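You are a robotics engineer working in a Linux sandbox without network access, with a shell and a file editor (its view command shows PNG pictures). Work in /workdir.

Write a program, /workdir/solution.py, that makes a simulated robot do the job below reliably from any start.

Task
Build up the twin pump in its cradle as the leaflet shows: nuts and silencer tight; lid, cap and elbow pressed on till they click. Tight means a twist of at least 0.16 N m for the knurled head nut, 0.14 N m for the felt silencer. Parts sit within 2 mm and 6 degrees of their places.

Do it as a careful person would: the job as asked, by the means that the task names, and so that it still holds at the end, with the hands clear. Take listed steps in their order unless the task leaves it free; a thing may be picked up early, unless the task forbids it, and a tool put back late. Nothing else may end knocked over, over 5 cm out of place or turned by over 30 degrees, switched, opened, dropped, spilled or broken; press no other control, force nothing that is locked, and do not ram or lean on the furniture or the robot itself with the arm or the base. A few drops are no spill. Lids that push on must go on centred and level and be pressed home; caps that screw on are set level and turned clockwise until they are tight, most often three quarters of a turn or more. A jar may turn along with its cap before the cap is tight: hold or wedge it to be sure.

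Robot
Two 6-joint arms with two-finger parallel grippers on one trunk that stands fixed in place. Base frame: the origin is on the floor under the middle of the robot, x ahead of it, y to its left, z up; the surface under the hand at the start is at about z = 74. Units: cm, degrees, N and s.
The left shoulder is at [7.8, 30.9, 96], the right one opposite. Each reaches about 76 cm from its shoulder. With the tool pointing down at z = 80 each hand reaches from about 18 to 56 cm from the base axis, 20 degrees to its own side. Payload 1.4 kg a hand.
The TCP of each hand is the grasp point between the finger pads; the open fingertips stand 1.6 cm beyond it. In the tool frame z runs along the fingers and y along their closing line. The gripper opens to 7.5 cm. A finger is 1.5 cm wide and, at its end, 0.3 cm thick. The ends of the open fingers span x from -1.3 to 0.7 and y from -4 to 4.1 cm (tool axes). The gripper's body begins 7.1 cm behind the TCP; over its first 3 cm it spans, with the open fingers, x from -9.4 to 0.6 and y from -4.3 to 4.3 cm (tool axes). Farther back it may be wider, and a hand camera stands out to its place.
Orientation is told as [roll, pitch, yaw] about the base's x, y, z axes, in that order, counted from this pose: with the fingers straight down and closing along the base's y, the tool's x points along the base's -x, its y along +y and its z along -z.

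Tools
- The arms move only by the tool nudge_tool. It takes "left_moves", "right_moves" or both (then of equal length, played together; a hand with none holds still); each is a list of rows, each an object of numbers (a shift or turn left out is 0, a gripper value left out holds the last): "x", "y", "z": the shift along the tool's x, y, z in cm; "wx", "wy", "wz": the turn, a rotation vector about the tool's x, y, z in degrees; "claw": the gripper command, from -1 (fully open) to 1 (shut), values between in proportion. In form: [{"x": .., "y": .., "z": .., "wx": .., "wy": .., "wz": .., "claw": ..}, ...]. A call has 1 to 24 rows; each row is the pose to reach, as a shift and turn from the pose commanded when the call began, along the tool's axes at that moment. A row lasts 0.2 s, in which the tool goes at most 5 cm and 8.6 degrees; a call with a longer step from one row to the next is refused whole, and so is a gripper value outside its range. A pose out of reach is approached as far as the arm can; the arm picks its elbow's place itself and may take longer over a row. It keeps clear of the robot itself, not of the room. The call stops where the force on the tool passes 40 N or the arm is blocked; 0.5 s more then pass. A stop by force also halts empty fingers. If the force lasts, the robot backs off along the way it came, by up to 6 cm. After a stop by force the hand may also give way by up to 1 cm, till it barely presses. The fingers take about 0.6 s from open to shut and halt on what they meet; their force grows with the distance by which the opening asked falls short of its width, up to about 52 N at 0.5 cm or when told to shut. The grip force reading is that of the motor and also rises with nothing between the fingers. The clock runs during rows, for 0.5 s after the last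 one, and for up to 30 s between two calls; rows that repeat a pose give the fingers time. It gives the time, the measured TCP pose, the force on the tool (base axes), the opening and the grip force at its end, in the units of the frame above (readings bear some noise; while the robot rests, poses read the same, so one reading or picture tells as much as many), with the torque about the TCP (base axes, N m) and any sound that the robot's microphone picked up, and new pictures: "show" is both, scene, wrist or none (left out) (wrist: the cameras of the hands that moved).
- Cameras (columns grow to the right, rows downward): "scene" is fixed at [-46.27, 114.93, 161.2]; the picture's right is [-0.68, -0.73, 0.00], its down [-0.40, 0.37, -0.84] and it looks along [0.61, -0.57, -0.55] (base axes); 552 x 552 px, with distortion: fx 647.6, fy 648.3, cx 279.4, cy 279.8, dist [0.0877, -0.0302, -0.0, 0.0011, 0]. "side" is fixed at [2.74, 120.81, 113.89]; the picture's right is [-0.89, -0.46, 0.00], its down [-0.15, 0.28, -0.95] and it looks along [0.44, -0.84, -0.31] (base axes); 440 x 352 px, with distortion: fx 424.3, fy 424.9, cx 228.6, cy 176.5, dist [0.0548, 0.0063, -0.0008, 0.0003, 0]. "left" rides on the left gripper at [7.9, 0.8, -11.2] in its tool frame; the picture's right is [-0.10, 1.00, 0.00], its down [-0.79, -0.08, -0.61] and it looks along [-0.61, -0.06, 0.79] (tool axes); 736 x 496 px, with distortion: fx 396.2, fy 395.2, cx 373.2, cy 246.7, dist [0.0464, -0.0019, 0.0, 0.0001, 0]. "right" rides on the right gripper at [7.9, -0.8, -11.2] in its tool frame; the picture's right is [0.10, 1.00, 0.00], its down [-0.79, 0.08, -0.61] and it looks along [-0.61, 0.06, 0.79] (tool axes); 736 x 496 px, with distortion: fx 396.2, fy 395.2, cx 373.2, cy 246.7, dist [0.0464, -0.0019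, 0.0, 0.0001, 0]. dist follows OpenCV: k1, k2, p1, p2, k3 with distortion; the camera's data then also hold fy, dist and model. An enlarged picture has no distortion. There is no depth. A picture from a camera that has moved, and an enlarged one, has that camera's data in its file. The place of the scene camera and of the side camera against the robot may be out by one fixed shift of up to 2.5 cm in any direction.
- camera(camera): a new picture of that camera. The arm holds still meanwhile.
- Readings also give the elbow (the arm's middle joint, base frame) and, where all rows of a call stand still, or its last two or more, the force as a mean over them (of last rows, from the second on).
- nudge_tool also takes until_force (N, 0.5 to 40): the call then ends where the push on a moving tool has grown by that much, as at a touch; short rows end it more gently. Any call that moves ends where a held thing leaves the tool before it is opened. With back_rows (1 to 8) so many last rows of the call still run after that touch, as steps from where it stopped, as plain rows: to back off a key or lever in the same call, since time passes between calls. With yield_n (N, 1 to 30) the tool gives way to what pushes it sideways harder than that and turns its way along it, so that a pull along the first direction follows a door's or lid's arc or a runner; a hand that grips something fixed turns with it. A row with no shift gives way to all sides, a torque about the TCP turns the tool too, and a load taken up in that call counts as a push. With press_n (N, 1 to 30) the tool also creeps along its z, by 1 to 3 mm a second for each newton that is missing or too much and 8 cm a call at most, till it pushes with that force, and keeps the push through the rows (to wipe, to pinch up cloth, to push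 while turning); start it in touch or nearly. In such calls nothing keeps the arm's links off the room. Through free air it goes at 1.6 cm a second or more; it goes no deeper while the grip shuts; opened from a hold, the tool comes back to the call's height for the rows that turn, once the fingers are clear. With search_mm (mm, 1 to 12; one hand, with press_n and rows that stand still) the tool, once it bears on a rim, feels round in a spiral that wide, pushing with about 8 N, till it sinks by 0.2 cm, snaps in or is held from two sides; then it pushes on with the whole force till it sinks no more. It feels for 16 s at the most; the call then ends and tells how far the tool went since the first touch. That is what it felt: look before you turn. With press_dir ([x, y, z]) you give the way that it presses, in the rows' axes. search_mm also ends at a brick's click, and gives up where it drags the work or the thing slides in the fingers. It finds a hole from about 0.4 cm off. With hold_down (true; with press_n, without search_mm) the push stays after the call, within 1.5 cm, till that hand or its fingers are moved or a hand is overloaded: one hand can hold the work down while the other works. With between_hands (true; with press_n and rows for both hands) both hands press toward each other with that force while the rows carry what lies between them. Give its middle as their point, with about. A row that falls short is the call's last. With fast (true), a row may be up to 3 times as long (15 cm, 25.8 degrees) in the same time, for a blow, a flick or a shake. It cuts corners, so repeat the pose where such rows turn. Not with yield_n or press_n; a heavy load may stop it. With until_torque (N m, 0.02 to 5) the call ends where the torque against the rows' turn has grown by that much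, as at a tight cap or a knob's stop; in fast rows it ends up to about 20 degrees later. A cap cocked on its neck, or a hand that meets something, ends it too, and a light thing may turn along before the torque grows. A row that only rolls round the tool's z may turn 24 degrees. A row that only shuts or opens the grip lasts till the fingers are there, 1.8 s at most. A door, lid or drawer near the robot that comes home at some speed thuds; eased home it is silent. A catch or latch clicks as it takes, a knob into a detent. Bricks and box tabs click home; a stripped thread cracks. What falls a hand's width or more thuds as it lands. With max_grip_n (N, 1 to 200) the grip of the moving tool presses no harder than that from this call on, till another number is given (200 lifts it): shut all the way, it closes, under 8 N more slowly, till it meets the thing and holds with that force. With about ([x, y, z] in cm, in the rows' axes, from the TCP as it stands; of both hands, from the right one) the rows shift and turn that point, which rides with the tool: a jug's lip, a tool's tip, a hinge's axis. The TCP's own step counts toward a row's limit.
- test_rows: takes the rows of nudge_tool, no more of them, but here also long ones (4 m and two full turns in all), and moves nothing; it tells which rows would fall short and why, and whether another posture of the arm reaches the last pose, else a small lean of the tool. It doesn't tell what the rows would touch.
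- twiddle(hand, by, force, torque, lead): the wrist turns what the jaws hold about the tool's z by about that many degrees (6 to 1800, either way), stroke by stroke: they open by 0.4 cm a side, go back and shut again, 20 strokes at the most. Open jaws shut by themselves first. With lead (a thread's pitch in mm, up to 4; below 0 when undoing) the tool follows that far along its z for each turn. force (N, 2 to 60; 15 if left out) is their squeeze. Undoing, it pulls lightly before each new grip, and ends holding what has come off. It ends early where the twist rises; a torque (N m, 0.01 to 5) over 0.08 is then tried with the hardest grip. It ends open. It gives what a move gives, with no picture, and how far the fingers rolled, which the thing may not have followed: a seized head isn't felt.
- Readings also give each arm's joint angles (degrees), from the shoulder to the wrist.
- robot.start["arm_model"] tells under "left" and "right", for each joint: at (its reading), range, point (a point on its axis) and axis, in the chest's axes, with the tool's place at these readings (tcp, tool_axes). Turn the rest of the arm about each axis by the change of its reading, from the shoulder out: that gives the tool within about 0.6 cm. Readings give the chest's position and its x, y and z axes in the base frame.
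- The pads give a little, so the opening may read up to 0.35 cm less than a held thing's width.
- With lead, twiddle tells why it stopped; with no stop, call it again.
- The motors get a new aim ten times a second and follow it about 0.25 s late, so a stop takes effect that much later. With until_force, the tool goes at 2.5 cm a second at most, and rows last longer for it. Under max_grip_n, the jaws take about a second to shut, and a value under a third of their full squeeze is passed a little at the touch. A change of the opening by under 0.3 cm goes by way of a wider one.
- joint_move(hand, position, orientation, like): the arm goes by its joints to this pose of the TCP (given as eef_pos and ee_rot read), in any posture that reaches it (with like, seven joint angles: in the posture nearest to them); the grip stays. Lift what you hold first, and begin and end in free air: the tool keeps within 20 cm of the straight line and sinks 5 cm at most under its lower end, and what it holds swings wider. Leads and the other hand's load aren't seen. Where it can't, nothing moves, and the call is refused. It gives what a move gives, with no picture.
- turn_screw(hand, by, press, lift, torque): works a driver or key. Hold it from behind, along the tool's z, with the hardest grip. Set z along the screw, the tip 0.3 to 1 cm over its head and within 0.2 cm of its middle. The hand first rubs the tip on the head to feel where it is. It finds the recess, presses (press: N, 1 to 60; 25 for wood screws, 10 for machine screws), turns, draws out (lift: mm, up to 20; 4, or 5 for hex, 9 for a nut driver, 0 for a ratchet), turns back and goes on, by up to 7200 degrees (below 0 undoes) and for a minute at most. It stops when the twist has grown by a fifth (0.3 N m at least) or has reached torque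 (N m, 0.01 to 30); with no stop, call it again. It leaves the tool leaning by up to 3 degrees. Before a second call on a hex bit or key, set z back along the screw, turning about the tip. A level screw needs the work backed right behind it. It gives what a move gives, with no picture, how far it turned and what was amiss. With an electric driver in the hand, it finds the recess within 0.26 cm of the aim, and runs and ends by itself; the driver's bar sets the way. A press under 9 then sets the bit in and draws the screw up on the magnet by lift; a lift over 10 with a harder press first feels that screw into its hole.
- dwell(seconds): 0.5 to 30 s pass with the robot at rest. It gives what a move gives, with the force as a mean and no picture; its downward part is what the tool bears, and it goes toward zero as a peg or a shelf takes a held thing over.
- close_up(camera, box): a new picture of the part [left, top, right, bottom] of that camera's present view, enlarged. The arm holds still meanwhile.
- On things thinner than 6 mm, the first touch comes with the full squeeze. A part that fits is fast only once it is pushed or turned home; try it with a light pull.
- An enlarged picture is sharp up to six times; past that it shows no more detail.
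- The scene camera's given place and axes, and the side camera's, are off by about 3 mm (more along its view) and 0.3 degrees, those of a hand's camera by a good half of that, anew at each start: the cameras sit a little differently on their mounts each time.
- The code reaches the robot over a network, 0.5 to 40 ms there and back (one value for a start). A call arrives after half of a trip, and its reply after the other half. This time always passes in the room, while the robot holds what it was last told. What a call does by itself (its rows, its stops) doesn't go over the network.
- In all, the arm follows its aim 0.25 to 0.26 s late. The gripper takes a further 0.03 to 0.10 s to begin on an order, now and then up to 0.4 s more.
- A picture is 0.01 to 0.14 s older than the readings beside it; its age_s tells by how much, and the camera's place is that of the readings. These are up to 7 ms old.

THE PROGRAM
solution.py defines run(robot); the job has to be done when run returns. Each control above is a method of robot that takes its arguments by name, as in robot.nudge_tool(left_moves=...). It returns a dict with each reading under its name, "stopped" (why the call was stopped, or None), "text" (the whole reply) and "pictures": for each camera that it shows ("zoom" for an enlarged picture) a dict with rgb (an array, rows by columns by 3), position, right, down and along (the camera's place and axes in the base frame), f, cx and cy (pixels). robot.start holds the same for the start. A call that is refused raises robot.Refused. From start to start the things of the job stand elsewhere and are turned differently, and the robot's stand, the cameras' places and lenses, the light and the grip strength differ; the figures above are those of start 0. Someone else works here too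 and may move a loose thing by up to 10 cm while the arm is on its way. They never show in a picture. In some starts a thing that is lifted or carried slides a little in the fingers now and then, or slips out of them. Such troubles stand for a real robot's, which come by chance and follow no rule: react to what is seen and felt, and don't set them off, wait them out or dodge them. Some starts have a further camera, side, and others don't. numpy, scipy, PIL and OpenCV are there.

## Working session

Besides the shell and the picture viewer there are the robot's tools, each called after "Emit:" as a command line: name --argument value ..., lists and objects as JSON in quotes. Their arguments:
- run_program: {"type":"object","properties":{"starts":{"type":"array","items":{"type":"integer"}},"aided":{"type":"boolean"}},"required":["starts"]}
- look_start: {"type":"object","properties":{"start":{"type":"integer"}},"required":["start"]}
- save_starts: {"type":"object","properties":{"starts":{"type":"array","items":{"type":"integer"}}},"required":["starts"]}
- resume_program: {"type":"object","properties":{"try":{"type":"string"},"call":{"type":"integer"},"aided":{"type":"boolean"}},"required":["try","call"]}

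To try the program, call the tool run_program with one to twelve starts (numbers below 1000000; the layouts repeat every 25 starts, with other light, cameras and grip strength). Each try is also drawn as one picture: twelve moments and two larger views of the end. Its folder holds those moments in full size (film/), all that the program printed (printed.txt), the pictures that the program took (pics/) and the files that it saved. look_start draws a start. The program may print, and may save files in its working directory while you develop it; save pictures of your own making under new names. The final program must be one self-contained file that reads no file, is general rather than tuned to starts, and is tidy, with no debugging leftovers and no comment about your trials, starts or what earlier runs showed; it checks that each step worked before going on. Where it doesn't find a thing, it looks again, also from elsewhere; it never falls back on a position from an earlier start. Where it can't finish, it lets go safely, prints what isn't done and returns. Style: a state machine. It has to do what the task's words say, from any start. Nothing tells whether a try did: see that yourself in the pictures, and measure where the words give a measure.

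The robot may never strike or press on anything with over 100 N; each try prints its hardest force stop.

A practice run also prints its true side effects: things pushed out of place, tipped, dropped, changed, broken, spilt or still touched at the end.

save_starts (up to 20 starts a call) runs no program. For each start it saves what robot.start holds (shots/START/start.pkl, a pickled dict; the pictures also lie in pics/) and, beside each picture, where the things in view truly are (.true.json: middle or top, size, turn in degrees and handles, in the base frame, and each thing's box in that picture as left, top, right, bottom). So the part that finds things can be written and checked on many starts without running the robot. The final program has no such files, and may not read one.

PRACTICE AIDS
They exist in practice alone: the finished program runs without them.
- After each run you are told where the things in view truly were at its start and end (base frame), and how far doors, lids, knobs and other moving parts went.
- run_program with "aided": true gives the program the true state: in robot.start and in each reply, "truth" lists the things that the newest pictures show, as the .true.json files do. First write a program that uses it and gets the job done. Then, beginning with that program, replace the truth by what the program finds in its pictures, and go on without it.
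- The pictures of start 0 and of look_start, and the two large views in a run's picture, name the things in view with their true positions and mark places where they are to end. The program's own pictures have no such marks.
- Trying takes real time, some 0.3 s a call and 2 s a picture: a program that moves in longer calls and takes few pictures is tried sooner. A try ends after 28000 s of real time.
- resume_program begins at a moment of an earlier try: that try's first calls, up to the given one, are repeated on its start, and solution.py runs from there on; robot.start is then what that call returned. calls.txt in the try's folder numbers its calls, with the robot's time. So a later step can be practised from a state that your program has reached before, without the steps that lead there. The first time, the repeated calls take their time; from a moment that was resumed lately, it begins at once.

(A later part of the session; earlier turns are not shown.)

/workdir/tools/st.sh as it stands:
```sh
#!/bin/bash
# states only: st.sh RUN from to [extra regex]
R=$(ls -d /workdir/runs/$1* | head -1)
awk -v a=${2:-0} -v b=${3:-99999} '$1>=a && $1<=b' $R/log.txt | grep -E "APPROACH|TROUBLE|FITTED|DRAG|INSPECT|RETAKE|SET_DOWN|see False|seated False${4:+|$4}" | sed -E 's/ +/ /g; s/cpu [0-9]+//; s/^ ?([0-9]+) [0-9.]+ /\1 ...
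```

Emit:
run_program --starts '[127,129,132,133,135,136,137,140,141,145,146,148]' --aided true

```text
start 127: the program ran to its end; ended at 807 s after 640 calls; force stops 0; side effects: none; picture: runs/029_start127/film.png
truly, at the start (base frame, cm): twin cylinder sleeve middle [60.2, 43.5, 75.6], turned 71.0 degrees; pegged valve plate middle [61.8, 26.3, 74.8], turned 43.0 degrees; reed valve middle [24.1, 63.9, 74.4], turned 94.0 degrees; head gasket middle [40.5, 63.0, 75.8], turned -90.0 degrees; black intake head middle [49.4, 49.6, 75.1], turned 129.0 degrees; twin cylinder sleeve middle [60.7, 11.4, 75.6], turned -19.0 degrees; pegged valve plate middle [41.0, 2.5, 74.8], turned -96.0 degrees; reed valve middle [26.6, 7.2, 74.4], turned 57.0 degrees; head gasket middle [57.0, -21.0, 75.8], turned -90.0 degrees; silver outlet head middle [26.8, -19.9, 75.1], turned 62.0 degrees; copper link pipe middle [29.0, 21.0, 76.4], turned -90.0 degrees; twin pump capacitor middle [63.1, 62.2, 77.6], turned 97.0 degrees; knurled head nut middle [31.8, 34.2, 74.7], turned 147.0 degrees; knurled head nut middle [54.1, 60.6, 74.7], turned 68.0 degrees; knurled head nut middle [57.6, 0.5, 74.7], turned -123.0 degrees; knurled head nut middle [47.7, -6.4, 74.7], turned 75.0 degrees
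truly, at the end (base frame, cm): twin cylinder sleeve middle [43.0, 27.0, 86.6], turned 56.0 degrees; pegged valve plate middle [43.0, 15.0, 89.0], turned 90.0 degrees; reed valve middle [43.0, 15.0, 89.6], turned 90.0 degrees; head gasket middle [43.0, 26.9, 89.3], turned -90.0 degrees; black intake head middle [49.4, 49.6, 75.1], turned 129.0 degrees; twin cylinder sleeve middle [43.0, 15.0, 86.6], turned 55.0 degrees; pegged valve plate middle [43.0, 27.1, 89.0], turned -90.0 degrees; reed valve middle [43.1, 27.1, 89.6], turned 90.0 degrees; head gasket middle [56.8, -19.1, 75.8], turned -81.0 degrees; silver outlet head middle [26.8, -19.9, 75.1], turned 62.0 degrees; copper link pipe middle [29.0, 21.0, 76.4], turned -90.0 degrees; twin pump capacitor middle [49.0, 21.0, 85.7], turned 52.0 degrees; knurled head nut middle [31.8, 34.2, 74.7], turned 147.0 degrees; knurled head nut middle [54.1, 60.6, 74.7], turned 68.0 degrees; knurled head nut middle [57.6, 0.5, 74.7], turned -123.0 degrees; knurled head nut middle [47.7, -6.4, 74.7], turned 75.0 degrees
take: the fingers missed the gasket
choose: no gasket can be found and taken
choose: no gasket can be found and taken
choose: no gasket can be found and taken
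Not done: gasket, black head, silver head, nut, nut, nut, nut, elbow, silencer, pipe
fitted 10 pump [43.45 20.88 74.26]

start 129: the program ran to its end; ended at 2387 s after 1803 calls; force stops 0; side effects: none; picture: runs/029_start129/film.png
truly, at the start (base frame, cm): twin cylinder sleeve middle [50.2, 72.6, 75.6], turned -46.0 degrees; pegged valve plate middle [42.4, 39.4, 74.8], turned -164.0 degrees; reed valve middle [52.4, 34.9, 74.4], turned -16.0 degrees; head gasket middle [40.6, 62.9, 75.8], turned -88.0 degrees; black intake head middle [56.7, 62.6, 75.1], turned 93.0 degrees; twin cylinder sleeve middle [40.1, 3.4, 75.6], turned -1.0 degrees; pegged valve plate middle [48.9, 3.6, 74.8], turned -95.0 degrees; reed valve middle [24.9, -18.3, 74.4], turned -35.0 degrees; head gasket middle [57.0, -21.0, 75.8], turned -90.0 degrees; silver outlet head middle [49.9, -9.3, 75.1], turned -41.0 degrees; copper link pipe middle [29.0, 21.0, 76.4], turned -90.0 degrees; twin pump capacitor middle [38.2, 54.2, 77.6], turned 82.0 degrees; knurled head nut middle [64.0, 28.9, 74.7], turned 43.0 degrees; knurled head nut middle [30.9, 36.8, 74.7], turned 120.0 degrees; knurled head nut middle [64.6, -2.6, 74.7], turned 93.0 degrees; knurled head nut middle [61.8, 23.5, 74.7], turned -139.0 degrees
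truly, at the end (base frame, cm): twin cylinder sleeve middle [42.9, 15.0, 86.6], turned -76.0 degrees; pegged valve plate middle [42.9, 15.1, 89.0], turned -90.0 degrees; reed valve middle [43.0, 27.1, 89.6], turned -91.0 degrees; head gasket middle [43.0, 27.0, 89.3], turned -91.0 degrees; black intake head middle [43.1, 27.1, 90.6], turned -91.0 degrees; twin cylinder sleeve middle [43.0, 27.0, 86.6], turned 59.0 degrees; pegged valve plate middle [43.1, 27.0, 89.0], turned -91.0 degrees; head gasket middle [42.9, 15.1, 89.3], turned -90.0 degrees; silver outlet head middle [43.0, 15.1, 90.6], turned -91.0 degrees; copper link pipe middle [43.0, 21.1, 92.9], turned -90.0 degrees; twin pump capacitor middle [48.9, 21.0, 85.7], turned 81.0 degrees; knurled head nut middle [46.4, 15.0, 92.4], turned 18.0 degrees; knurled head nut middle [46.4, 27.0, 92.4], turned 112.0 degrees; knurled head nut middle [39.6, 15.1, 92.4], turned -180.0 degrees; knurled head nut middle [39.6, 27.1, 92.4], turned -33.0 degrees; felt silencer middle [43.1, 28.3, 93.8], turned 161.0 degrees
take: the lid is no longer there
insert: the lid doesn't go on
insert: the lid doesn't go on
insert: the nut lies askew in the fingers
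The pump is built up.
fitted 20 pump [42.13 21.29 74.3 ]

start 132: the program ran to its end; ended at 2086 s after 1532 calls; force stops 0; side effects: none; picture: runs/029_start132/film.png
truly, at the start (base frame, cm): twin cylinder sleeve middle [57.5, 40.1, 75.6], turned 168.0 degrees; pegged valve plate middle [37.6, 54.0, 74.8], turned -83.0 degrees; reed valve middle [64.4, 43.2, 74.4], turned 40.0 degrees; head gasket middle [40.5, 63.0, 75.8], turned -90.0 degrees; black intake head middle [56.2, 62.5, 75.1], turned -112.0 degrees; twin cylinder sleeve middle [69.0, 32.6, 75.6], turned -149.0 degrees; pegged valve plate middle [66.1, 16.4, 74.8], turned -123.0 degrees; reed valve middle [54.6, 6.8, 74.4], turned 121.0 degrees; head gasket middle [56.7, -21.0, 75.8], turned -92.0 degrees; silver outlet head middle [38.4, -16.8, 75.1], turned -5.0 degrees; copper link pipe middle [29.0, 21.0, 76.4], turned -90.0 degrees; twin pump capacitor middle [48.2, 71.5, 77.6], turned 145.0 degrees; knurled head nut middle [27.7, 45.7, 74.7], turned 4.0 degrees; knurled head nut middle [50.0, 45.9, 74.7], turned 87.0 degrees; knurled head nut middle [23.2, -20.2, 74.7], turned -39.0 degrees; knurled head nut middle [63.5, -5.1, 74.7], turned 112.0 degrees
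truly, at the end (base frame, cm): twin cylinder sleeve middle [42.9, 27.0, 86.6], turned 63.0 degrees; pegged valve plate middle [43.0, 27.1, 89.0], turned -90.0 degrees; reed valve middle [43.0, 15.1, 89.6], turned 90.0 degrees; head gasket middle [42.9, 27.1, 89.3], turned -90.0 degrees; black intake head middle [43.0, 27.1, 90.6], turned -90.0 degrees; twin cylinder sleeve middle [42.9, 15.1, 86.6], turned -164.0 degrees; pegged valve plate middle [43.0, 15.1, 89.0], turned -90.0 degrees; head gasket middle [42.9, 15.1, 89.3], turned -91.0 degrees; silver outlet head middle [43.0, 15.1, 90.6], turned -90.0 degrees; copper link pipe middle [43.0, 21.2, 92.9], turned -90.0 degrees; twin pump capacitor middle [48.9, 21.0, 85.7], turned 85.0 degrees; knurled head nut middle [46.4, 27.0, 92.4], turned -34.0 degrees; knurled head nut middle [39.6, 27.1, 92.4], turned 88.0 degrees; knurled head nut middle [46.3, 15.0, 92.4], turned 52.0 degrees; knurled head nut middle [39.5, 15.1, 92.4], turned -127.0 degrees; felt silencer middle [43.0, 28.3, 93.8], turned 122.0 degrees
take: the valve plate is no longer there
the silver head has slid in the fingers
The pump is built up.
fitted 20 pump [42.97 21.18 74.28]

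start 133: the program ran to its end; ended at 879 s after 676 calls; force stops 0; side effects: tw gasket r is still touched; picture: runs/029_start133/film.png
truly, at the start (base frame, cm): twin cylinder sleeve middle [52.2, -7.9, 75.6], turned -137.0 degrees; pegged valve plate middle [40.6, -8.3, 74.8], turned 153.0 degrees; reed valve middle [31.0, -0.2, 74.4], turned -32.0 degrees; head gasket middle [40.5, 13.0, 75.8], turned -90.0 degrees; black intake head middle [73.3, -8.5, 75.1], turned 26.0 degrees; twin cylinder sleeve middle [22.3, -70.5, 75.6], turned -163.0 degrees; pegged valve plate middle [37.3, -49.1, 74.8], turned -20.0 degrees; reed valve middle [45.7, -54.0, 74.4], turned 73.0 degrees; head gasket middle [57.0, -71.0, 75.8], turned -90.0 degrees; silver outlet head middle [56.4, -49.8, 75.1], turned 28.0 degrees; copper link pipe middle [29.0, -29.0, 76.4], turned -90.0 degrees; twin pump capacitor middle [64.4, -9.5, 77.6], turned 99.0 degrees; knurled head nut middle [54.8, 6.8, 74.7], turned 78.0 degrees; knurled head nut middle [61.0, 21.3, 74.7], turned 151.0 degrees; knurled head nut middle [44.4, -77.8, 74.7], turned 63.0 degrees; knurled head nut middle [27.4, -47.0, 74.7], turned 9.0 degrees
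truly, at the end (base frame, cm): pegged valve plate middle [42.9, -23.0, 89.0], turned 90.0 degrees; reed valve middle [43.0, -23.0, 89.6], turned -90.0 degrees; head gasket middle [42.9, -23.0, 89.3], turned -90.0 degrees; black intake head middle [73.3, -8.5, 75.1], turned 26.0 degrees; twin cylinder sleeve middle [43.0, -23.0, 86.6], turned -103.0 degrees; pegged valve plate middle [42.9, -35.0, 89.0], turned -90.0 degrees; reed valve middle [42.9, -35.0, 89.6], turned 91.0 degrees; head gasket middle [48.8, -65.5, 83.5], turned -92.0 degrees; silver outlet head middle [56.4, -49.8, 75.1], turned 28.0 degrees; copper link pipe middle [29.0, -29.0, 76.4], turned -90.0 degrees; twin pump capacitor middle [49.0, -29.0, 85.7], turned 84.0 degrees; knurled head nut middle [54.8, 6.8, 74.7], turned 78.0 degrees; knurled head nut middle [61.0, 21.3, 74.7], turned 151.0 degrees; knurled head nut middle [44.4, -77.8, 74.7], turned 63.0 degrees; knurled head nut middle [27.4, -47.0, 74.7], turned 9.0 degrees; felt silencer middle [22.3, -19.7, 76.8], turned 4.0 degrees
the lid has slid in the fingers
the gasket has slid in the fingers
set_down: no place for the gasket
set_down: no place for the gasket
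set_down: no place for the gasket
set_down: no place for the gasket
set_down: no place for the gasket
set_down: no place for the gasket
set_down: no place for the gasket
set_down: no place for the gasket
set_down: no place for the gasket
Not done: gasket, black head, silver head, nut, nut, nut, nut, elbow, silencer, pipe
the right hand stays where it is: no place for the gasket
fitted 10 pump [ 43.7  -28.79  74.28]

start 135: the program ran to its end; ended at 846 s after 589 calls; force stops 0; side effects: none; picture: runs/029_start135/film.png
truly, at the start (base frame, cm): twin cylinder sleeve middle [56.8, 59.5, 75.6], turned -133.0 degrees; pegged valve plate middle [56.3, 27.7, 74.8], turned 133.0 degrees; reed valve middle [29.6, 44.8, 74.4], turned 56.0 degrees; head gasket middle [35.5, 68.0, 75.8], turned -90.0 degrees; black intake head middle [50.7, 74.6, 75.1], turned 179.0 degrees; twin cylinder sleeve middle [52.0, 14.6, 75.6], turned 4.0 degrees; pegged valve plate middle [37.1, 1.8, 74.8], turned -48.0 degrees; head gasket middle [52.0, -16.0, 75.8], turned -90.0 degrees; silver outlet head middle [41.2, -26.7, 75.1], turned -150.0 degrees; copper link pipe middle [24.0, 26.0, 76.4], turned -90.0 degrees; twin pump capacitor middle [59.4, 51.6, 77.6], turned -144.0 degrees; knurled head nut middle [59.1, 37.1, 74.7], turned -160.0 degrees; knurled head nut middle [47.2, 60.4, 74.7], turned 117.0 degrees; knurled head nut middle [31.0, -14.1, 74.7], turned 140.0 degrees; knurled head nut middle [53.4, -24.6, 74.7], turned 127.0 degrees; felt silencer middle [29.1, 12.9, 76.8], turned -117.0 degrees
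truly, at the end (base frame, cm): twin cylinder sleeve middle [38.0, 20.0, 86.6], turned -178.0 degrees; pegged valve plate middle [38.0, 19.9, 89.0], turned 90.0 degrees; reed valve middle [38.0, 32.1, 89.6], turned -90.0 degrees; head gasket middle [35.5, 68.0, 75.8], turned -90.0 degrees; black intake head middle [50.7, 74.6, 75.1], turned 179.0 degrees; twin cylinder sleeve middle [37.9, 32.0, 86.6], turned -25.0 degrees; pegged valve plate middle [37.9, 32.0, 89.0], turned -90.0 degrees; reed valve middle [18.5, -8.6, 74.4], turned -158.0 degrees; head gasket middle [52.0, -16.0, 75.8], turned -90.0 degrees; silver outlet head middle [41.2, -26.7, 75.1], turned -150.0 degrees; copper link pipe middle [24.0, 26.0, 76.4], turned -90.0 degrees; twin pump capacitor middle [44.0, 26.0, 85.7], turned -175.0 degrees; knurled head nut middle [59.1, 37.1, 74.7], turned -160.0 degrees; knurled head nut middle [47.2, 60.4, 74.7], turned 117.0 degrees; knurled head nut middle [31.0, -14.1, 74.7], turned 140.0 degrees; knurled head nut middle [53.4, -24.6, 74.7], turned 127.0 degrees
the sleeve has slid in the fingers
take: the reed valve is no longer there
choose: no reed valve can be found and taken
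choose: no reed valve can be found and taken
choose: no reed valve can be found and taken
Not done: reed valve, gasket, gasket, black head, silver head, nut, nut, nut, nut, elbow, silencer, pipe
fitted 8 pump [37.44 26.05 74.32]

start 136: the program ran to its end; ended at 2245 s after 1691 calls; force stops 0; side effects: none; picture: runs/029_start136/film.png
truly, at the start (base frame, cm): twin cylinder sleeve middle [63.3, 41.7, 75.6], turned -175.0 degrees; pegged valve plate middle [69.5, 26.0, 74.8], turned 2.0 degrees; reed valve middle [33.0, 45.0, 74.4], turned 19.0 degrees; head gasket middle [40.9, 68.0, 75.8], turned -89.0 degrees; black intake head middle [42.6, 49.4, 75.1], turned -24.0 degrees; twin cylinder sleeve middle [56.2, -7.2, 75.6], turned -49.0 degrees; pegged valve plate middle [42.3, 4.8, 74.8], turned 129.0 degrees; reed valve middle [61.4, 28.0, 74.4], turned -42.0 degrees; head gasket middle [57.0, -16.0, 75.8], turned -90.0 degrees; silver outlet head middle [44.5, -7.7, 75.1], turned 152.0 degrees; copper link pipe middle [29.0, 26.0, 76.4], turned -90.0 degrees; twin pump capacitor middle [44.1, 76.9, 77.6], turned 69.0 degrees; knurled head nut middle [26.8, 55.6, 74.7], turned 131.0 degrees; knurled head nut middle [42.8, 58.4, 74.7], turned -152.0 degrees; knurled head nut middle [56.2, 10.3, 74.7], turned 149.0 degrees; knurled head nut middle [29.1, -2.1, 74.7], turned -115.0 degrees
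truly, at the end (base frame, cm): twin cylinder sleeve middle [42.9, 20.1, 86.6], turned -176.0 degrees; pegged valve plate middle [42.9, 20.1, 89.0], turned 90.0 degrees; reed valve middle [43.0, 32.0, 89.6], turned -90.0 degrees; head gasket middle [43.0, 32.1, 89.3], turned -90.0 degrees; black intake head middle [43.0, 32.1, 90.6], turned -90.0 degrees; twin cylinder sleeve middle [42.9, 32.0, 86.6], turned -4.0 degrees; pegged valve plate middle [43.0, 32.0, 89.0], turned 90.0 degrees; reed valve middle [42.9, 20.1, 89.6], turned -90.0 degrees; head gasket middle [42.9, 20.1, 89.3], turned -90.0 degrees; silver outlet head middle [42.9, 20.1, 90.6], turned -90.0 degrees; copper link pipe middle [43.0, 26.1, 92.9], turned -90.0 degrees; twin pump capacitor middle [48.9, 26.0, 85.7], turned 69.0 degrees; knurled head nut middle [39.6, 32.1, 92.4], turned 145.0 degrees; knurled head nut middle [46.3, 20.0, 92.4], turned -130.0 degrees; knurled head nut middle [39.5, 20.1, 92.4], turned -179.0 degrees; knurled head nut middle [46.4, 32.0, 92.4], turned -78.0 degrees
take: the valve plate is not in the fingers
the reed valve has slid in the fingers
The pump is built up.
fitted 20 pump [42.63 26.22 74.25]

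start 137: the program ran to its end; ended at 2212 s after 1613 calls; force stops 0; side effects: none; picture: runs/029_start137/film.png
truly, at the start (base frame, cm): twin cylinder sleeve middle [66.1, 27.6, 75.6], turned -150.0 degrees; pegged valve plate middle [38.1, 39.9, 74.8], turned -95.0 degrees; reed valve middle [32.2, 54.1, 74.4], turned 56.0 degrees; head gasket middle [40.5, 63.0, 75.8], turned -90.0 degrees; black intake head middle [67.9, 60.0, 75.1], turned -64.0 degrees; twin cylinder sleeve middle [33.5, 2.4, 75.6], turned -66.0 degrees; pegged valve plate middle [50.6, 1.9, 74.8], turned -106.0 degrees; reed valve middle [54.0, -6.7, 74.4], turned -178.0 degrees; head gasket middle [57.0, -21.0, 75.8], turned -90.0 degrees; silver outlet head middle [43.7, -15.0, 75.1], turned -50.0 degrees; copper link pipe middle [29.0, 21.0, 76.4], turned -90.0 degrees; twin pump capacitor middle [56.2, 20.4, 77.6], turned -44.0 degrees; knurled head nut middle [50.7, 41.1, 74.7], turned 125.0 degrees; knurled head nut middle [51.3, 36.8, 74.7], turned -65.0 degrees; knurled head nut middle [62.4, -11.5, 74.7], turned 178.0 degrees; knurled head nut middle [40.5, 4.5, 74.7], turned -41.0 degrees
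truly, at the end (base frame, cm): twin cylinder sleeve middle [42.9, 15.0, 86.6], turned -150.0 degrees; pegged valve plate middle [42.9, 27.1, 89.0], turned -91.0 degrees; reed valve middle [42.9, 27.1, 89.6], turned 89.0 degrees; head gasket middle [42.9, 27.1, 89.3], turned -90.0 degrees; black intake head middle [43.0, 27.1, 90.6], turned -90.0 degrees; twin cylinder sleeve middle [43.0, 27.0, 86.6], turned -6.0 degrees; pegged valve plate middle [43.0, 15.0, 89.0], turned -90.0 degrees; head gasket middle [42.9, 15.1, 89.3], turned -90.0 degrees; silver outlet head middle [43.0, 15.1, 90.6], turned -90.0 degrees; copper link pipe middle [43.0, 21.1, 92.9], turned -90.0 degrees; twin pump capacitor middle [48.9, 21.0, 85.7], turned -61.0 degrees; knurled head nut middle [39.6, 27.0, 92.4], turned 140.0 degrees; knurled head nut middle [46.3, 15.0, 92.4], turned -148.0 degrees; knurled head nut middle [39.5, 15.0, 92.4], turned -31.0 degrees; knurled head nut middle [46.4, 27.0, 92.4], turned -5.0 degrees; felt silencer middle [43.0, 28.3, 93.8], turned -166.0 degrees
the valve plate has slid in the fingers
The pump is built up.
fitted 20 pump [42.91 20.97 74.27]

start 140: the program ran to its end; ended at 1537 s after 1449 calls; force stops 0; side effects: none; picture: runs/029_start140/film.png
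truly, at the start (base frame, cm): twin cylinder sleeve middle [59.3, 38.9, 75.6], turned -158.0 degrees; pegged valve plate middle [56.6, 25.7, 74.8], turned -173.0 degrees; reed valve middle [50.1, 5.4, 74.4], turned -166.0 degrees; head gasket middle [40.5, 63.0, 75.8], turned -90.0 degrees; black intake head middle [69.6, 53.3, 75.1], turned 2.0 degrees; twin cylinder sleeve middle [62.0, 6.4, 75.6], turned -79.0 degrees; pegged valve plate middle [29.0, 3.6, 74.8], turned -12.0 degrees; reed valve middle [27.5, -23.2, 74.4], turned -60.0 degrees; head gasket middle [57.0, -21.0, 75.8], turned -90.0 degrees; silver outlet head middle [53.8, -7.2, 75.1], turned 164.0 degrees; copper link pipe middle [29.0, 21.0, 76.4], turned -90.0 degrees; twin pump capacitor middle [64.7, 29.5, 77.6], turned -66.0 degrees; knurled head nut middle [42.5, 38.6, 74.7], turned -84.0 degrees; knurled head nut middle [33.0, 35.1, 74.7], turned 90.0 degrees; knurled head nut middle [36.7, -3.2, 74.7], turned 0.0 degrees; knurled head nut middle [44.8, -15.0, 74.7], turned -166.0 degrees
truly, at the end (base frame, cm): twin cylinder sleeve middle [43.1, 27.0, 86.6], turned -159.0 degrees; pegged valve plate middle [43.1, 15.0, 89.0], turned 90.0 degrees; reed valve middle [42.9, 27.1, 89.6], turned 90.0 degrees; head gasket middle [40.5, 63.0, 75.8], turned -90.0 degrees; black intake head middle [69.6, 53.3, 75.1], turned 2.0 degrees; twin cylinder sleeve middle [43.0, 15.0, 86.6], turned -34.0 degrees; pegged valve plate middle [43.0, 27.1, 89.0], turned 90.0 degrees; reed valve middle [25.9, -7.3, 74.4], turned 30.0 degrees; head gasket middle [57.0, -21.0, 75.8], turned -90.0 degrees; silver outlet head middle [53.8, -7.2, 75.1], turned 164.0 degrees; copper link pipe middle [29.0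, 21.0, 76.4], turned -90.0 degrees; twin pump capacitor middle [49.0, 21.0, 85.7], turned -20.0 degrees; knurled head nut middle [42.5, 38.6, 74.7], turned -84.0 degrees; knurled head nut middle [33.0, 35.1, 74.7], turned 90.0 degrees; knurled head nut middle [36.7, -3.2, 74.7], turned 0.0 degrees; knurled head nut middle [44.8, -15.0, 74.7], turned -166.0 degrees
insert: the lid doesn't go on
insert: the lid doesn't go on
take: the cap is no longer there
the reed valve has slid in the fingers
the reed valve has slid in the fingers
the reed valve has slid in the fingers
the reed valve has slid in the fingers
the reed valve has slid in the fingers
the reed valve has slid in the fingers
the reed valve has slid in the fingers
the reed valve has slid in the fingers
the reed valve has slid in the fingers
the reed valve has slid in the fingers
the reed valve has slid in the fingers
the reed valve has slid in the fingers
the reed valve has slid in the fingers
the reed valve has slid in the fingers
the reed valve has slid in the fingers
the reed valve has slid in the fingers
the reed valve has slid in the fingers
the reed valve has slid in the fingers
the reed valve has slid in the fingers
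the reed valve has slid in the fingers
the reed valve has slid in the fingers
the reed valve has slid in the fingers
the reed valve has slid in the fingers
Not done: reed valve, gasket, gasket, black head, silver head, nut, nut, nut, nut, elbow, silencer, pipe
fitted 8 pump [42.74 21.32 74.24]

start 141: the program ran to its end; ended at 2284 s after 1712 calls; force stops 0; side effects: none; picture: runs/029_start141/film.png
truly, at the start (base frame, cm): twin cylinder sleeve middle [57.9, 62.8, 75.6], turned 125.0 degrees; pegged valve plate middle [65.4, 35.9, 74.8], turned 76.0 degrees; reed valve middle [30.2, 58.9, 74.4], turned 51.0 degrees; head gasket middle [35.5, 68.0, 75.8], turned -90.0 degrees; black intake head middle [72.2, 57.4, 75.1], turned 171.0 degrees; twin cylinder sleeve middle [55.7, 7.5, 75.6], turned 172.0 degrees; pegged valve plate middle [26.6, 10.3, 74.8], turned -76.0 degrees; reed valve middle [22.3, -21.3, 74.4], turned 163.0 degrees; head gasket middle [52.0, -16.0, 75.8], turned -90.0 degrees; silver outlet head middle [35.8, -9.2, 75.1], turned 21.0 degrees; copper link pipe middle [24.0, 26.0, 76.4], turned -90.0 degrees; twin pump capacitor middle [42.3, 54.8, 77.6], turned -102.0 degrees; knurled head nut middle [51.0, 62.3, 74.7], turned -76.0 degrees; knurled head nut middle [55.5, 37.4, 74.7], turned -90.0 degrees; knurled head nut middle [44.5, 3.5, 74.7], turned -14.0 degrees; knurled head nut middle [51.0, 33.5, 74.7], turned 69.0 degrees
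truly, at the end (base frame, cm): twin cylinder sleeve middle [37.9, 20.0, 86.6], turned 112.0 degrees; pegged valve plate middle [37.9, 32.1, 89.0], turned 90.0 degrees; reed valve middle [37.9, 32.1, 89.6], turned -90.0 degrees; head gasket middle [37.9, 32.1, 89.3], turned -90.0 degrees; black intake head middle [38.0, 32.1, 90.6], turned -90.0 degrees; twin cylinder sleeve middle [37.9, 32.1, 86.6], turned -172.0 degrees; pegged valve plate middle [37.9, 20.1, 89.0], turned -90.0 degrees; head gasket middle [37.9, 20.1, 89.3], turned 90.0 degrees; silver outlet head middle [37.9, 20.1, 90.6], turned -90.0 degrees; copper link pipe middle [37.9, 26.2, 92.9], turned -90.0 degrees; twin pump capacitor middle [43.9, 26.1, 85.7], turned -146.0 degrees; knurled head nut middle [34.5, 20.1, 92.4], turned -60.0 degrees; knurled head nut middle [41.3, 20.1, 92.4], turned -94.0 degrees; knurled head nut middle [41.3, 32.1, 92.4], turned -5.0 degrees; knurled head nut middle [34.5, 32.1, 92.4], turned 175.0 degrees; felt silencer middle [38.0, 33.3, 93.8], turned 138.0 degrees
The pump is built up.
fitted 20 pump [37.32 26.17 74.27]

start 145: the program ran to its end; ended at 2674 s after 1724 calls; force stops 0; side effects: none; picture: runs/029_start145/film.png
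truly, at the start (base frame, cm): twin cylinder sleeve middle [59.1, 20.3, 75.6], turned -38.0 degrees; pegged valve plate middle [54.3, 39.4, 74.8], turned -5.0 degrees; reed valve middle [61.3, 46.6, 74.4], turned 47.0 degrees; head gasket middle [40.5, 63.0, 75.8], turned -90.0 degrees; black intake head middle [71.0, 26.7, 75.1], turned 88.0 degrees; twin cylinder sleeve middle [58.3, -2.8, 75.6], turned 75.0 degrees; pegged valve plate middle [42.7, -0.4, 74.8], turned 29.0 degrees; reed valve middle [40.4, 39.1, 74.4], turned -100.0 degrees; head gasket middle [56.6, -21.0, 75.8], turned -92.0 degrees; silver outlet head middle [37.7, -22.3, 75.1], turned 79.0 degrees; copper link pipe middle [29.0, 21.0, 76.4], turned -90.0 degrees; twin pump capacitor middle [22.5, 29.8, 77.6], turned 51.0 degrees; knurled head nut middle [60.7, 52.5, 74.7], turned -133.0 degrees; knurled head nut middle [38.5, 72.6, 74.7], turned -117.0 degrees; knurled head nut middle [54.7, 13.9, 74.7], turned 10.0 degrees; knurled head nut middle [51.3, 0.0, 74.7], turned 157.0 degrees
truly, at the end (base frame, cm): twin cylinder sleeve middle [42.9, 27.1, 86.6], turned 6.0 degrees; pegged valve plate middle [42.9, 15.1, 89.0], turned -90.0 degrees; reed valve middle [42.9, 15.1, 89.6], turned -90.0 degrees; head gasket middle [43.1, 27.0, 89.3], turned -90.0 degrees; black intake head middle [43.0, 27.1, 90.6], turned -91.0 degrees; twin cylinder sleeve middle [43.0, 15.1, 86.6], turned 150.0 degrees; pegged valve plate middle [43.0, 27.0, 89.0], turned 90.0 degrees; reed valve middle [43.0, 27.0, 89.6], turned -91.0 degrees; head gasket middle [42.9, 15.1, 89.3], turned 89.0 degrees; silver outlet head middle [42.9, 15.1, 90.6], turned -90.0 degrees; copper link pipe middle [29.0,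 21.0, 76.4], turned -90.0 degrees; twin pump capacitor middle [48.9, 21.0, 85.7], turned 126.0 degrees; knurled head nut middle [39.6, 15.1, 92.4], turned -104.0 degrees; knurled head nut middle [46.4, 15.0, 92.4], turned 144.0 degrees; knurled head nut middle [46.4, 27.0, 92.4], turned 47.0 degrees; knurled head nut middle [39.6, 27.1, 92.4], turned -98.0 degrees
choose: no elbow can be found and taken
choose: no elbow can be found and taken
choose: no elbow can be found and taken
Not done: elbow, silencer, pipe
fitted 17 pump [42.49 21.04 74.3 ]

start 146: the program ran to its end; ended at 4006 s after 2314 calls; force stops 0; side effects: none; picture: runs/029_start146/film.png
truly, at the start (base frame, cm): twin cylinder sleeve middle [62.1, 31.1, 75.6], turned -87.0 degrees; pegged valve plate middle [42.7, 40.2, 74.8], turned -165.0 degrees; reed valve middle [33.2, 46.5, 74.4], turned -80.0 degrees; head gasket middle [40.5, 63.0, 75.8], turned -90.0 degrees; black intake head middle [67.5, 57.0, 75.1], turned -121.0 degrees; twin cylinder sleeve middle [62.3, 18.1, 75.6], turned -12.0 degrees; pegged valve plate middle [45.1, 4.0, 74.8], turned -64.0 degrees; reed valve middle [24.6, -13.1, 74.4], turned 156.0 degrees; head gasket middle [57.0, -21.0, 75.8], turned -90.0 degrees; silver outlet head middle [38.2, -12.0, 75.1], turned 27.0 degrees; copper link pipe middle [29.0, 21.0, 76.4], turned -90.0 degrees; twin pump capacitor middle [41.1, 51.1, 77.6], turned 35.0 degrees; knurled head nut middle [22.6, 41.3, 74.7], turned 31.0 degrees; knurled head nut middle [59.1, 66.6, 74.7], turned -44.0 degrees; knurled head nut middle [63.5, -10.5, 74.7], turned 162.0 degrees; knurled head nut middle [55.9, 3.6, 74.7], turned -99.0 degrees
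truly, at the end (base frame, cm): twin cylinder sleeve middle [42.9, 27.1, 86.6], turned -88.0 degrees; pegged valve plate middle [43.0, 27.1, 89.0], turned -91.0 degrees; reed valve middle [43.0, 27.0, 89.6], turned -91.0 degrees; head gasket middle [43.0, 27.0, 89.3], turned -91.0 degrees; black intake head middle [43.0, 27.1, 90.6], turned -91.0 degrees; twin cylinder sleeve middle [42.9, 15.0, 86.6], turned 32.0 degrees; pegged valve plate middle [42.9, 15.0, 89.0], turned 90.0 degrees; reed valve middle [43.0, 15.0, 89.6], turned -90.0 degrees; head gasket middle [42.9, 15.1, 89.3], turned -90.0 degrees; silver outlet head middle [43.0, 15.1, 90.6], turned -90.0 degrees; copper link pipe middle [29.0, 21.0, 76.4], turned -90.0 degrees; twin pump capacitor middle [48.9, 21.0, 85.7], turned -10.0 degrees; knurled head nut middle [39.6, 27.1, 92.4], turned 136.0 degrees; knurled head nut middle [46.3, 15.0, 92.4], turned -157.0 degrees; knurled head nut middle [39.5, 15.1, 92.4], turned -50.0 degrees; knurled head nut middle [46.4, 27.0, 92.4], turned -123.0 degrees
take: the elbow is no longer there
choose: no elbow can be found and taken
choose: no elbow can be found and taken
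take: the elbow is no longer there
choose: no elbow can be found and taken
Not done: elbow, silencer, pipe
fitted 17 pump [42.8  21.04 74.32]

start 148: the program ran to its end; ended at 1928 s after 1555 calls; force stops 0; side effects: tw body tipped; picture: runs/029_start148/film.png
truly, at the start (base frame, cm): twin cylinder sleeve middle [52.2, 41.9, 75.6], turned -32.0 degrees; pegged valve plate middle [33.3, 39.5, 74.8], turned 24.0 degrees; reed valve middle [53.5, 34.6, 74.4], turned 0.0 degrees; head gasket middle [40.5, 63.0, 75.8], turned -90.0 degrees; black intake head middle [65.4, 65.9, 75.1], turned 74.0 degrees; twin cylinder sleeve middle [62.0, 38.1, 75.6], turned -122.0 degrees; pegged valve plate middle [47.6, -31.8, 74.8], turned -31.0 degrees; reed valve middle [59.6, 23.8, 74.4], turned -61.0 degrees; head gasket middle [57.0, -21.0, 75.8], turned -90.0 degrees; silver outlet head middle [50.6, 1.6, 75.1], turned -158.0 degrees; copper link pipe middle [29.0, 21.0, 76.4], turned -90.0 degrees; twin pump capacitor middle [39.0, 71.3, 77.6], turned -65.0 degrees; knurled head nut middle [64.4, 55.8, 74.7], turned 40.0 degrees; knurled head nut middle [58.2, 56.4, 74.7], turned -118.0 degrees; knurled head nut middle [45.5, -18.7, 74.7], turned -74.0 degrees; knurled head nut middle [24.1, -4.3, 74.7], turned 58.0 degrees
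truly, at the end (base frame, cm): twin cylinder sleeve middle [29.7, 27.3, 80.1], turned -91.0 degrees; pegged valve plate middle [27.2, 27.3, 80.2], turned -90.0 degrees; head gasket middle [26.9, 27.3, 80.1], turned -90.0 degrees; black intake head middle [25.6, 27.4, 80.1], turned -90.0 degrees; twin cylinder sleeve middle [28.9, 15.3, 80.1], turned -89.0 degrees; pegged valve plate middle [26.4, 15.4, 80.0], turned -90.0 degrees; head gasket middle [25.8, 15.4, 80.0], turned -93.0 degrees; silver outlet head middle [24.5, 15.3, 80.0], turned -93.0 degrees; copper link pipe middle [29.4, 21.1, 76.4], turned -90.0 degrees; twin pump capacitor middle [19.2, 20.4, 78.2], turned -50.0 degrees; knurled head nut middle [64.4, 55.8, 74.7], turned 40.0 degrees; knurled head nut middle [54.4, 29.0, 74.7], turned 155.0 degrees; knurled head nut middle [45.5, -18.7, 74.7], turned -74.0 degrees; knurled head nut middle [23.9, 27.3, 83.5], turned 89.0 degrees; felt silencer middle [29.5, 48.8, 76.8], turned -176.0 degrees; outlet elbow middle [29.4, 3.4, 75.4], turned 174.0 degrees
take: the fingers missed the lid
insert: the lid doesn't go on
the gasket has slid in the fingers
take: the black head is no longer there
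take: the black head is no longer there
screw: the nut doesn't show on its thread
the nut is not on its seat
insert: the pump doesn't show under the nut
insert: the pump doesn't show under the nut
insert: the pump doesn't show under the nut
insert: the pump doesn't show under the nut
insert: the pump doesn't show under the nut
insert: the pump doesn't show under the nut
insert: the pump doesn't show under the nut
insert: the pump doesn't show under the nut
Not done: nut, nut, nut, nut, elbow, silencer, pipe
fitted 13 pump [41.94 21.43 74.29]
```

```bash
cd /workdir
for s in 127 133; do echo == $s; W=150 tools/st.sh 029_start$s 520 700 "TAKE|hold|grip 0.00|fit gasket" | tail -n 24; done
```

```text
== 127
553 AP left gasket at [41. 62.9] tilt 10 cost 2.2 -> seat 
557 fit gasket 1.00 214 [0.09 0.07 0.05 0.1 -0.06 0.18]
557 TAKE gasket 
559 fit gasket 0.96 226 [0.04 -0.06 0.01 -0.01 -0.03 -0.16]
569 grip 0.00 -> 5.47 52.90
571 fit gasket 0.89 205 [0.05 0.02 0.13 3.46 -0.1 -0.07]
571 hold [-0.1 0.02 0.2 3.07 0.09 -0.1 ]
573 fit gasket 0.86 205 [0.06 0.02 0.1 2.57 -0.16 -0.13]
573 hold [-0.09 0.02 0.17 2.18 0.03 -0.16]
579 fit gasket 0.91 205 [0.04 0.01 0.14 3.65 -0.01 -0.1 ]
579 hold [-0.11 0.01 0.21 3.27 0.18 -0.13]
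597 fit gasket 0.98 194 [-0.01 -0.11 0.03 -0.09 0.22 0.27]
597 FITTED gasket [-0.01 5.89 14.93 -0.09 0.22 0.27]
597 AP right gasket at [57.4 -20.9] tilt 15 cost 3.3 -> [39.5 0.9] 
602 fit gasket 0.99 215 [0.2 0.16 -0.07 0. 0.28 -0.15]
602 TAKE gasket 
604 fit gasket 0.99 227 [0.01 -0.05 -0.02 -0.02 0.15 0.05]
611 grip 0.00 -> 0.01 37.30
612 TROUBLE take
617 AP right gasket at [57.7 -20.8] tilt 20 cost 3.4 -> [39.5 -1.1] 
621 fit gasket 0.98 180 [-0.21 1.94 -0. 0.15 -0.1 9.15]
621 TROUBLE choose
627 TROUBLE choose
635 TROUBLE choose
== 133
628 fit gasket 0.97 119 [0.22 -0.04 -0.07 0.06 0.13 0.36]
628 TAKE gasket 
630 fit gasket 0.99 227 [0.09 -0.02 -0.21 0.17 0.29 -0.07]
640 grip 0.00 -> 5.53 54.80
642 fit gasket 0.84 202 [0. 0.01 -0. -0.76 0.21 -0.58]
642 hold [0.37 0.01 0.94 -1.58 -0.17 -0.66]
642 SET_DOWN gasket 
642 TROUBLE set_down
646 SET_DOWN gasket 
646 TROUBLE set_down
650 SET_DOWN gasket 
650 TROUBLE set_down
654 SET_DOWN gasket 
654 TROUBLE set_down
658 SET_DOWN gasket 
658 TROUBLE set_down
662 SET_DOWN gasket 
662 TROUBLE set_down
666 SET_DOWN gasket 
666 TROUBLE set_down
670 SET_DOWN gasket 
670 TROUBLE set_down
673 SET_DOWN gasket 
673 TROUBLE set_down
```

```bash
cd /workdir && grep -n -E "SCREW|TROUBLE|START_THREAD" runs/029_start148/log.txt | tail -n 14 | head -n 5 | cut -c1-100; n=$(grep START_THREAD runs/029_start148/log.txt | head -n 1 | awk '{print $1}'); awk -v a=$((n-12)) '$1>=a' runs/029_start148/log.txt | sed -E 's/ +/ /g; s/^ ?([0-9]+) [0-9.]+ /\1 /; s/\[ /[/g' | head -n 64 | cut -c1-210
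```

```text
269: 300  412.7 TROUBLE insert
971: 994 1204.4 TROUBLE take
986:1005 1217.8 TROUBLE take
1171:1199 1450.4 START_THREAD nut  cpu 264
1176:1204 1463.2 SCREW nut  cpu 264
1191 settle False [-0.11 -0.06 -0.22 -0. 0.51 -0.1 ]
1192 sink 0.25 0.27 [3.49 5.92 18.71 -0.05 -0.37 89.41] [-5.7 -0.4 0.3] 2
1193 sink 0.25 0.38 [3.51 5.96 18.33 0.03 0.21 90.15] [2.6 0.3 2.9] 2
1194 sink 0.25 0.23 [3.48 5.91 18.11 0.02 0.6 90.12] [-1.9 0. 1.7] 2
1195 sink 0.25 0.26 [3.43 6.04 17.85 0.36 1. 90.32] [-8.1 -0.3 -2.8] 2
1196 sink 0.60 0.01 [3.52 6.05 17.83 0.33 0.7 89.78] [5.3 1.1 6.3] 2
1197 bear [-0. -0. -5.] [3.44 6.01 17.81 0.48 0.8 89.59] [1.2 0.3 4. ] 2
1198 bear [-0. -0. -7.] [3.38 6.16 17.77 0.46 1. 89.68] [-2.9 0.8 5.1] 2
1199 bear [0. 0. 0.] [3.49 6.21 17.9 0.29 0.63 89.91] [8.3 0.7 4.1] 2
1199 START_THREAD nut cpu 264
1201 swing [3.46 6. 18.22] yaw -124.7 lag [-0.06 -0.35 1.1 0.34 -0.64 -0.53] W [-10.16 2.06 -5.07 -0.43] tq 0.15 F [10.9 -2.6 4.8] w 1.93 
1202 bear [0. 0. 0.] [3.46 6.01 17.81 -0.27 0.03 -124.69] [1.6 -0.8 -0.1] 2
1203 grip 2.66 -> 2.63 0.20
1204 grip 3.56 -> 3.52 0.10
1204 SCREW nut cpu 264
1206 swing [3.39 6.29 18.57] yaw 105.6 lag [-0.17 1.1 -0.56 0.69 -0.42 0.36] W [11.7 -0.73 3.47 0.22] tq -0.12 F [-9.9 1.3 -3.4] w 3.52 
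1207 fit pump 0.85 294 [0. 0.09 -0.01 0.03 -0.07 0.04]
1207 fit nut 0.93 116 [0.03 0.02 0.07 0.32 -0.63 0. ]
1207 seated True [3.38 6.03 17.89] 0.70
1210 settle True [-0.02 -0.02 -0.04 -0.02 -0.11 -0.13]
1211 grip 0.00 -> 1.94 49.90
1212 swing [3.2 5.68 18.27] yaw -118.9 lag [0.13 1.78 0.05 0.69 0.5 -0.74] W [10.43 -0.5 0.05 -0.34] tq 0.09 F [-5.4 0.6 -0.4] w 1.94 
1213 bear [0. 0. 0.] [45.15 27.15 92.62] [0.6 0.3 -1.5] 2
1214 grip 3.56 -> 3.56 0.00
1215 swing [3.22 6.26 18.65] yaw 105.4 lag [-0.23 1.21 -0.7 0.51 -0.54 0.43] W [13.5 -0.71 4.13 0.25] tq -0.13 F [-13.2 0.4 -4.5] w 3.56 
1216 fit pump 0.87 276 [-0.01 0.04 -0.03 0. -0.09 -0. ]
1216 fit nut 0.92 116 [-0. 0.01 -0.05 0.21 -0.45 0. ]
1216 seated True [3.39 6. 17.84] 0.50
1219 settle True [0.03 -0.07 0.03 0.17 -0.3 -0.38]
1220 grip 0.00 -> 1.97 49.90
1221 swing [3.25 5.8 18.23] yaw -118.8 lag [0.32 1.88 -0.06 0.77 0.68 -0.62] W [11.9 -1.22 0.63 -0.35] tq 0.09 F [-5.4 0.6 1.5] w 1.93 
1222 bear [0. 0. 0.] [45.14 27.19 92.63] [-1.5 0.3 -1.7] 2
1223 grip 3.56 -> 3.56 0.10
1224 swing [3.34 6.22 18.58] yaw 105.5 lag [-0.24 0.98 -0.4 0.42 -0.43 0.34] W [9.57 -0.27 2.48 0.18] tq -0.04 F [3.2 0.5 0.9] w 3.56 
1225 fit pump 0.87 290 [0.12 0.06 -0.01 -0.01 -0.2 0.06]
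1225 fit nut 0.93 116 [0.01 0. -0.05 0.15 -0.65 0. ]
1225 seated True [3.4 6.01 17.78] 0.66
1227 settle True [0.02 -0.1 0.07 -0.23 -0.23 -0.37]
1228 grip 0.00 -> 1.99 50.20
1229 swing [3.2 5.69 18.03] yaw -119.0 lag [0.1 1.67 -0.13 0.89 0.46 -0.6 ] W [11.36 -0.5 1.04 -0.33] tq 0.15 F [-3.4 -0.4 0.7] w 1.99 
1230 bear [0. 0. 0.] [45.14 27.2 92.35] [-3.1 -0.3 -2.9] 2
1231 grip 3.56 -> 3.57 0.10
1232 swing [3.39 6.28 18.65] yaw 105.5 lag [-0.16 0.99 -0.2 0.29 -0.38 0.42] W [7.71 -0.36 1.26 0.17] tq -0.14 F [1.9 -0.1 1.6] w 3.57 
1233 fit pump 0.84 307 [0.16 0.1 0. 0.01 -0.26 0.06]
1233 fit nut 0.91 116 [0.01 -0.01 -0.06 0.06 -0.61 0. ]
1233 seated True [3.41 6.01 17.73] 0.61
1234 settle True [-0.05 0.12 0.05 -0.29 -0.22 0.15]
1235 grip 0.00 -> 1.95 49.60
1236 swing [3.29 5.8 18.11] yaw -118.9 lag [0.27 1.64 0.17 0.8 0.56 -0.46] W [8.43 -1.01 -0.61 -0.25] tq 0.16 F [3.1 0. 4.3] w 1.95 
1237 bear [0. 0. 0.] [45.21 27.27 92.47] [7.5 -1.2 1.8] 2
1238 grip 3.56 -> 3.58 0.00
1239 swing [3.41 6.23 18.41] yaw 105.4 lag [-0.18 0.73 -0.15 0.34 -0.31 0.46] W [5.83 -0.13 1.02 0.15] tq -0.10 F [-4. 0.7 -1.3] w 3.58 
1240 fit pump 0.85 299 [-0.01 0.05 0.02 -0.04 -0.02 0.13]
1240 fit nut 0.94 116 [0.01 0.02 -0.07 0.2 -0.59 0. ]
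1240 seated True [3.38 6.01 17.65] 0.62
1242 settle True [-0.09 -0.09 -0.01 0.39 -0.36 0.09]
1243 grip 0.00 -> 1.98 50.00
1244 swing [3.24 5.75 18.06] yaw -118.7 lag [0.21 2.15 -0.52 1.26 0.53 -0.76] W [17.61 -1. 3.25 -0.48] tq 0.14 F [-0.3 -1.6 2.3] w 1.98 
1245 bear [0. 0. 0.] [45.17 27.2 92.42] [1.3 0.7 0.4] 2
1246 grip 3.56 -> 3.54 0.10
1247 swing [3.22 6.34 18.4 ] yaw 105.6 lag [-0.11 1.19 -0.78 0.53 -0.34 0.47] W [14.02 -1.15 4.45 0.25] tq -0.10 F [-5. 0. -1.1] w 3.54 
1248 fit pump 0.84 302 [0.05 0.07 -0.02 -0.01 -0.09 0.09]
1248 fit nut 0.93 116 [0.01 0.01 -0.06 -0.04 -0.63 0. ]
1248 seated True [3.39 6.01 17.59] 0.63
```

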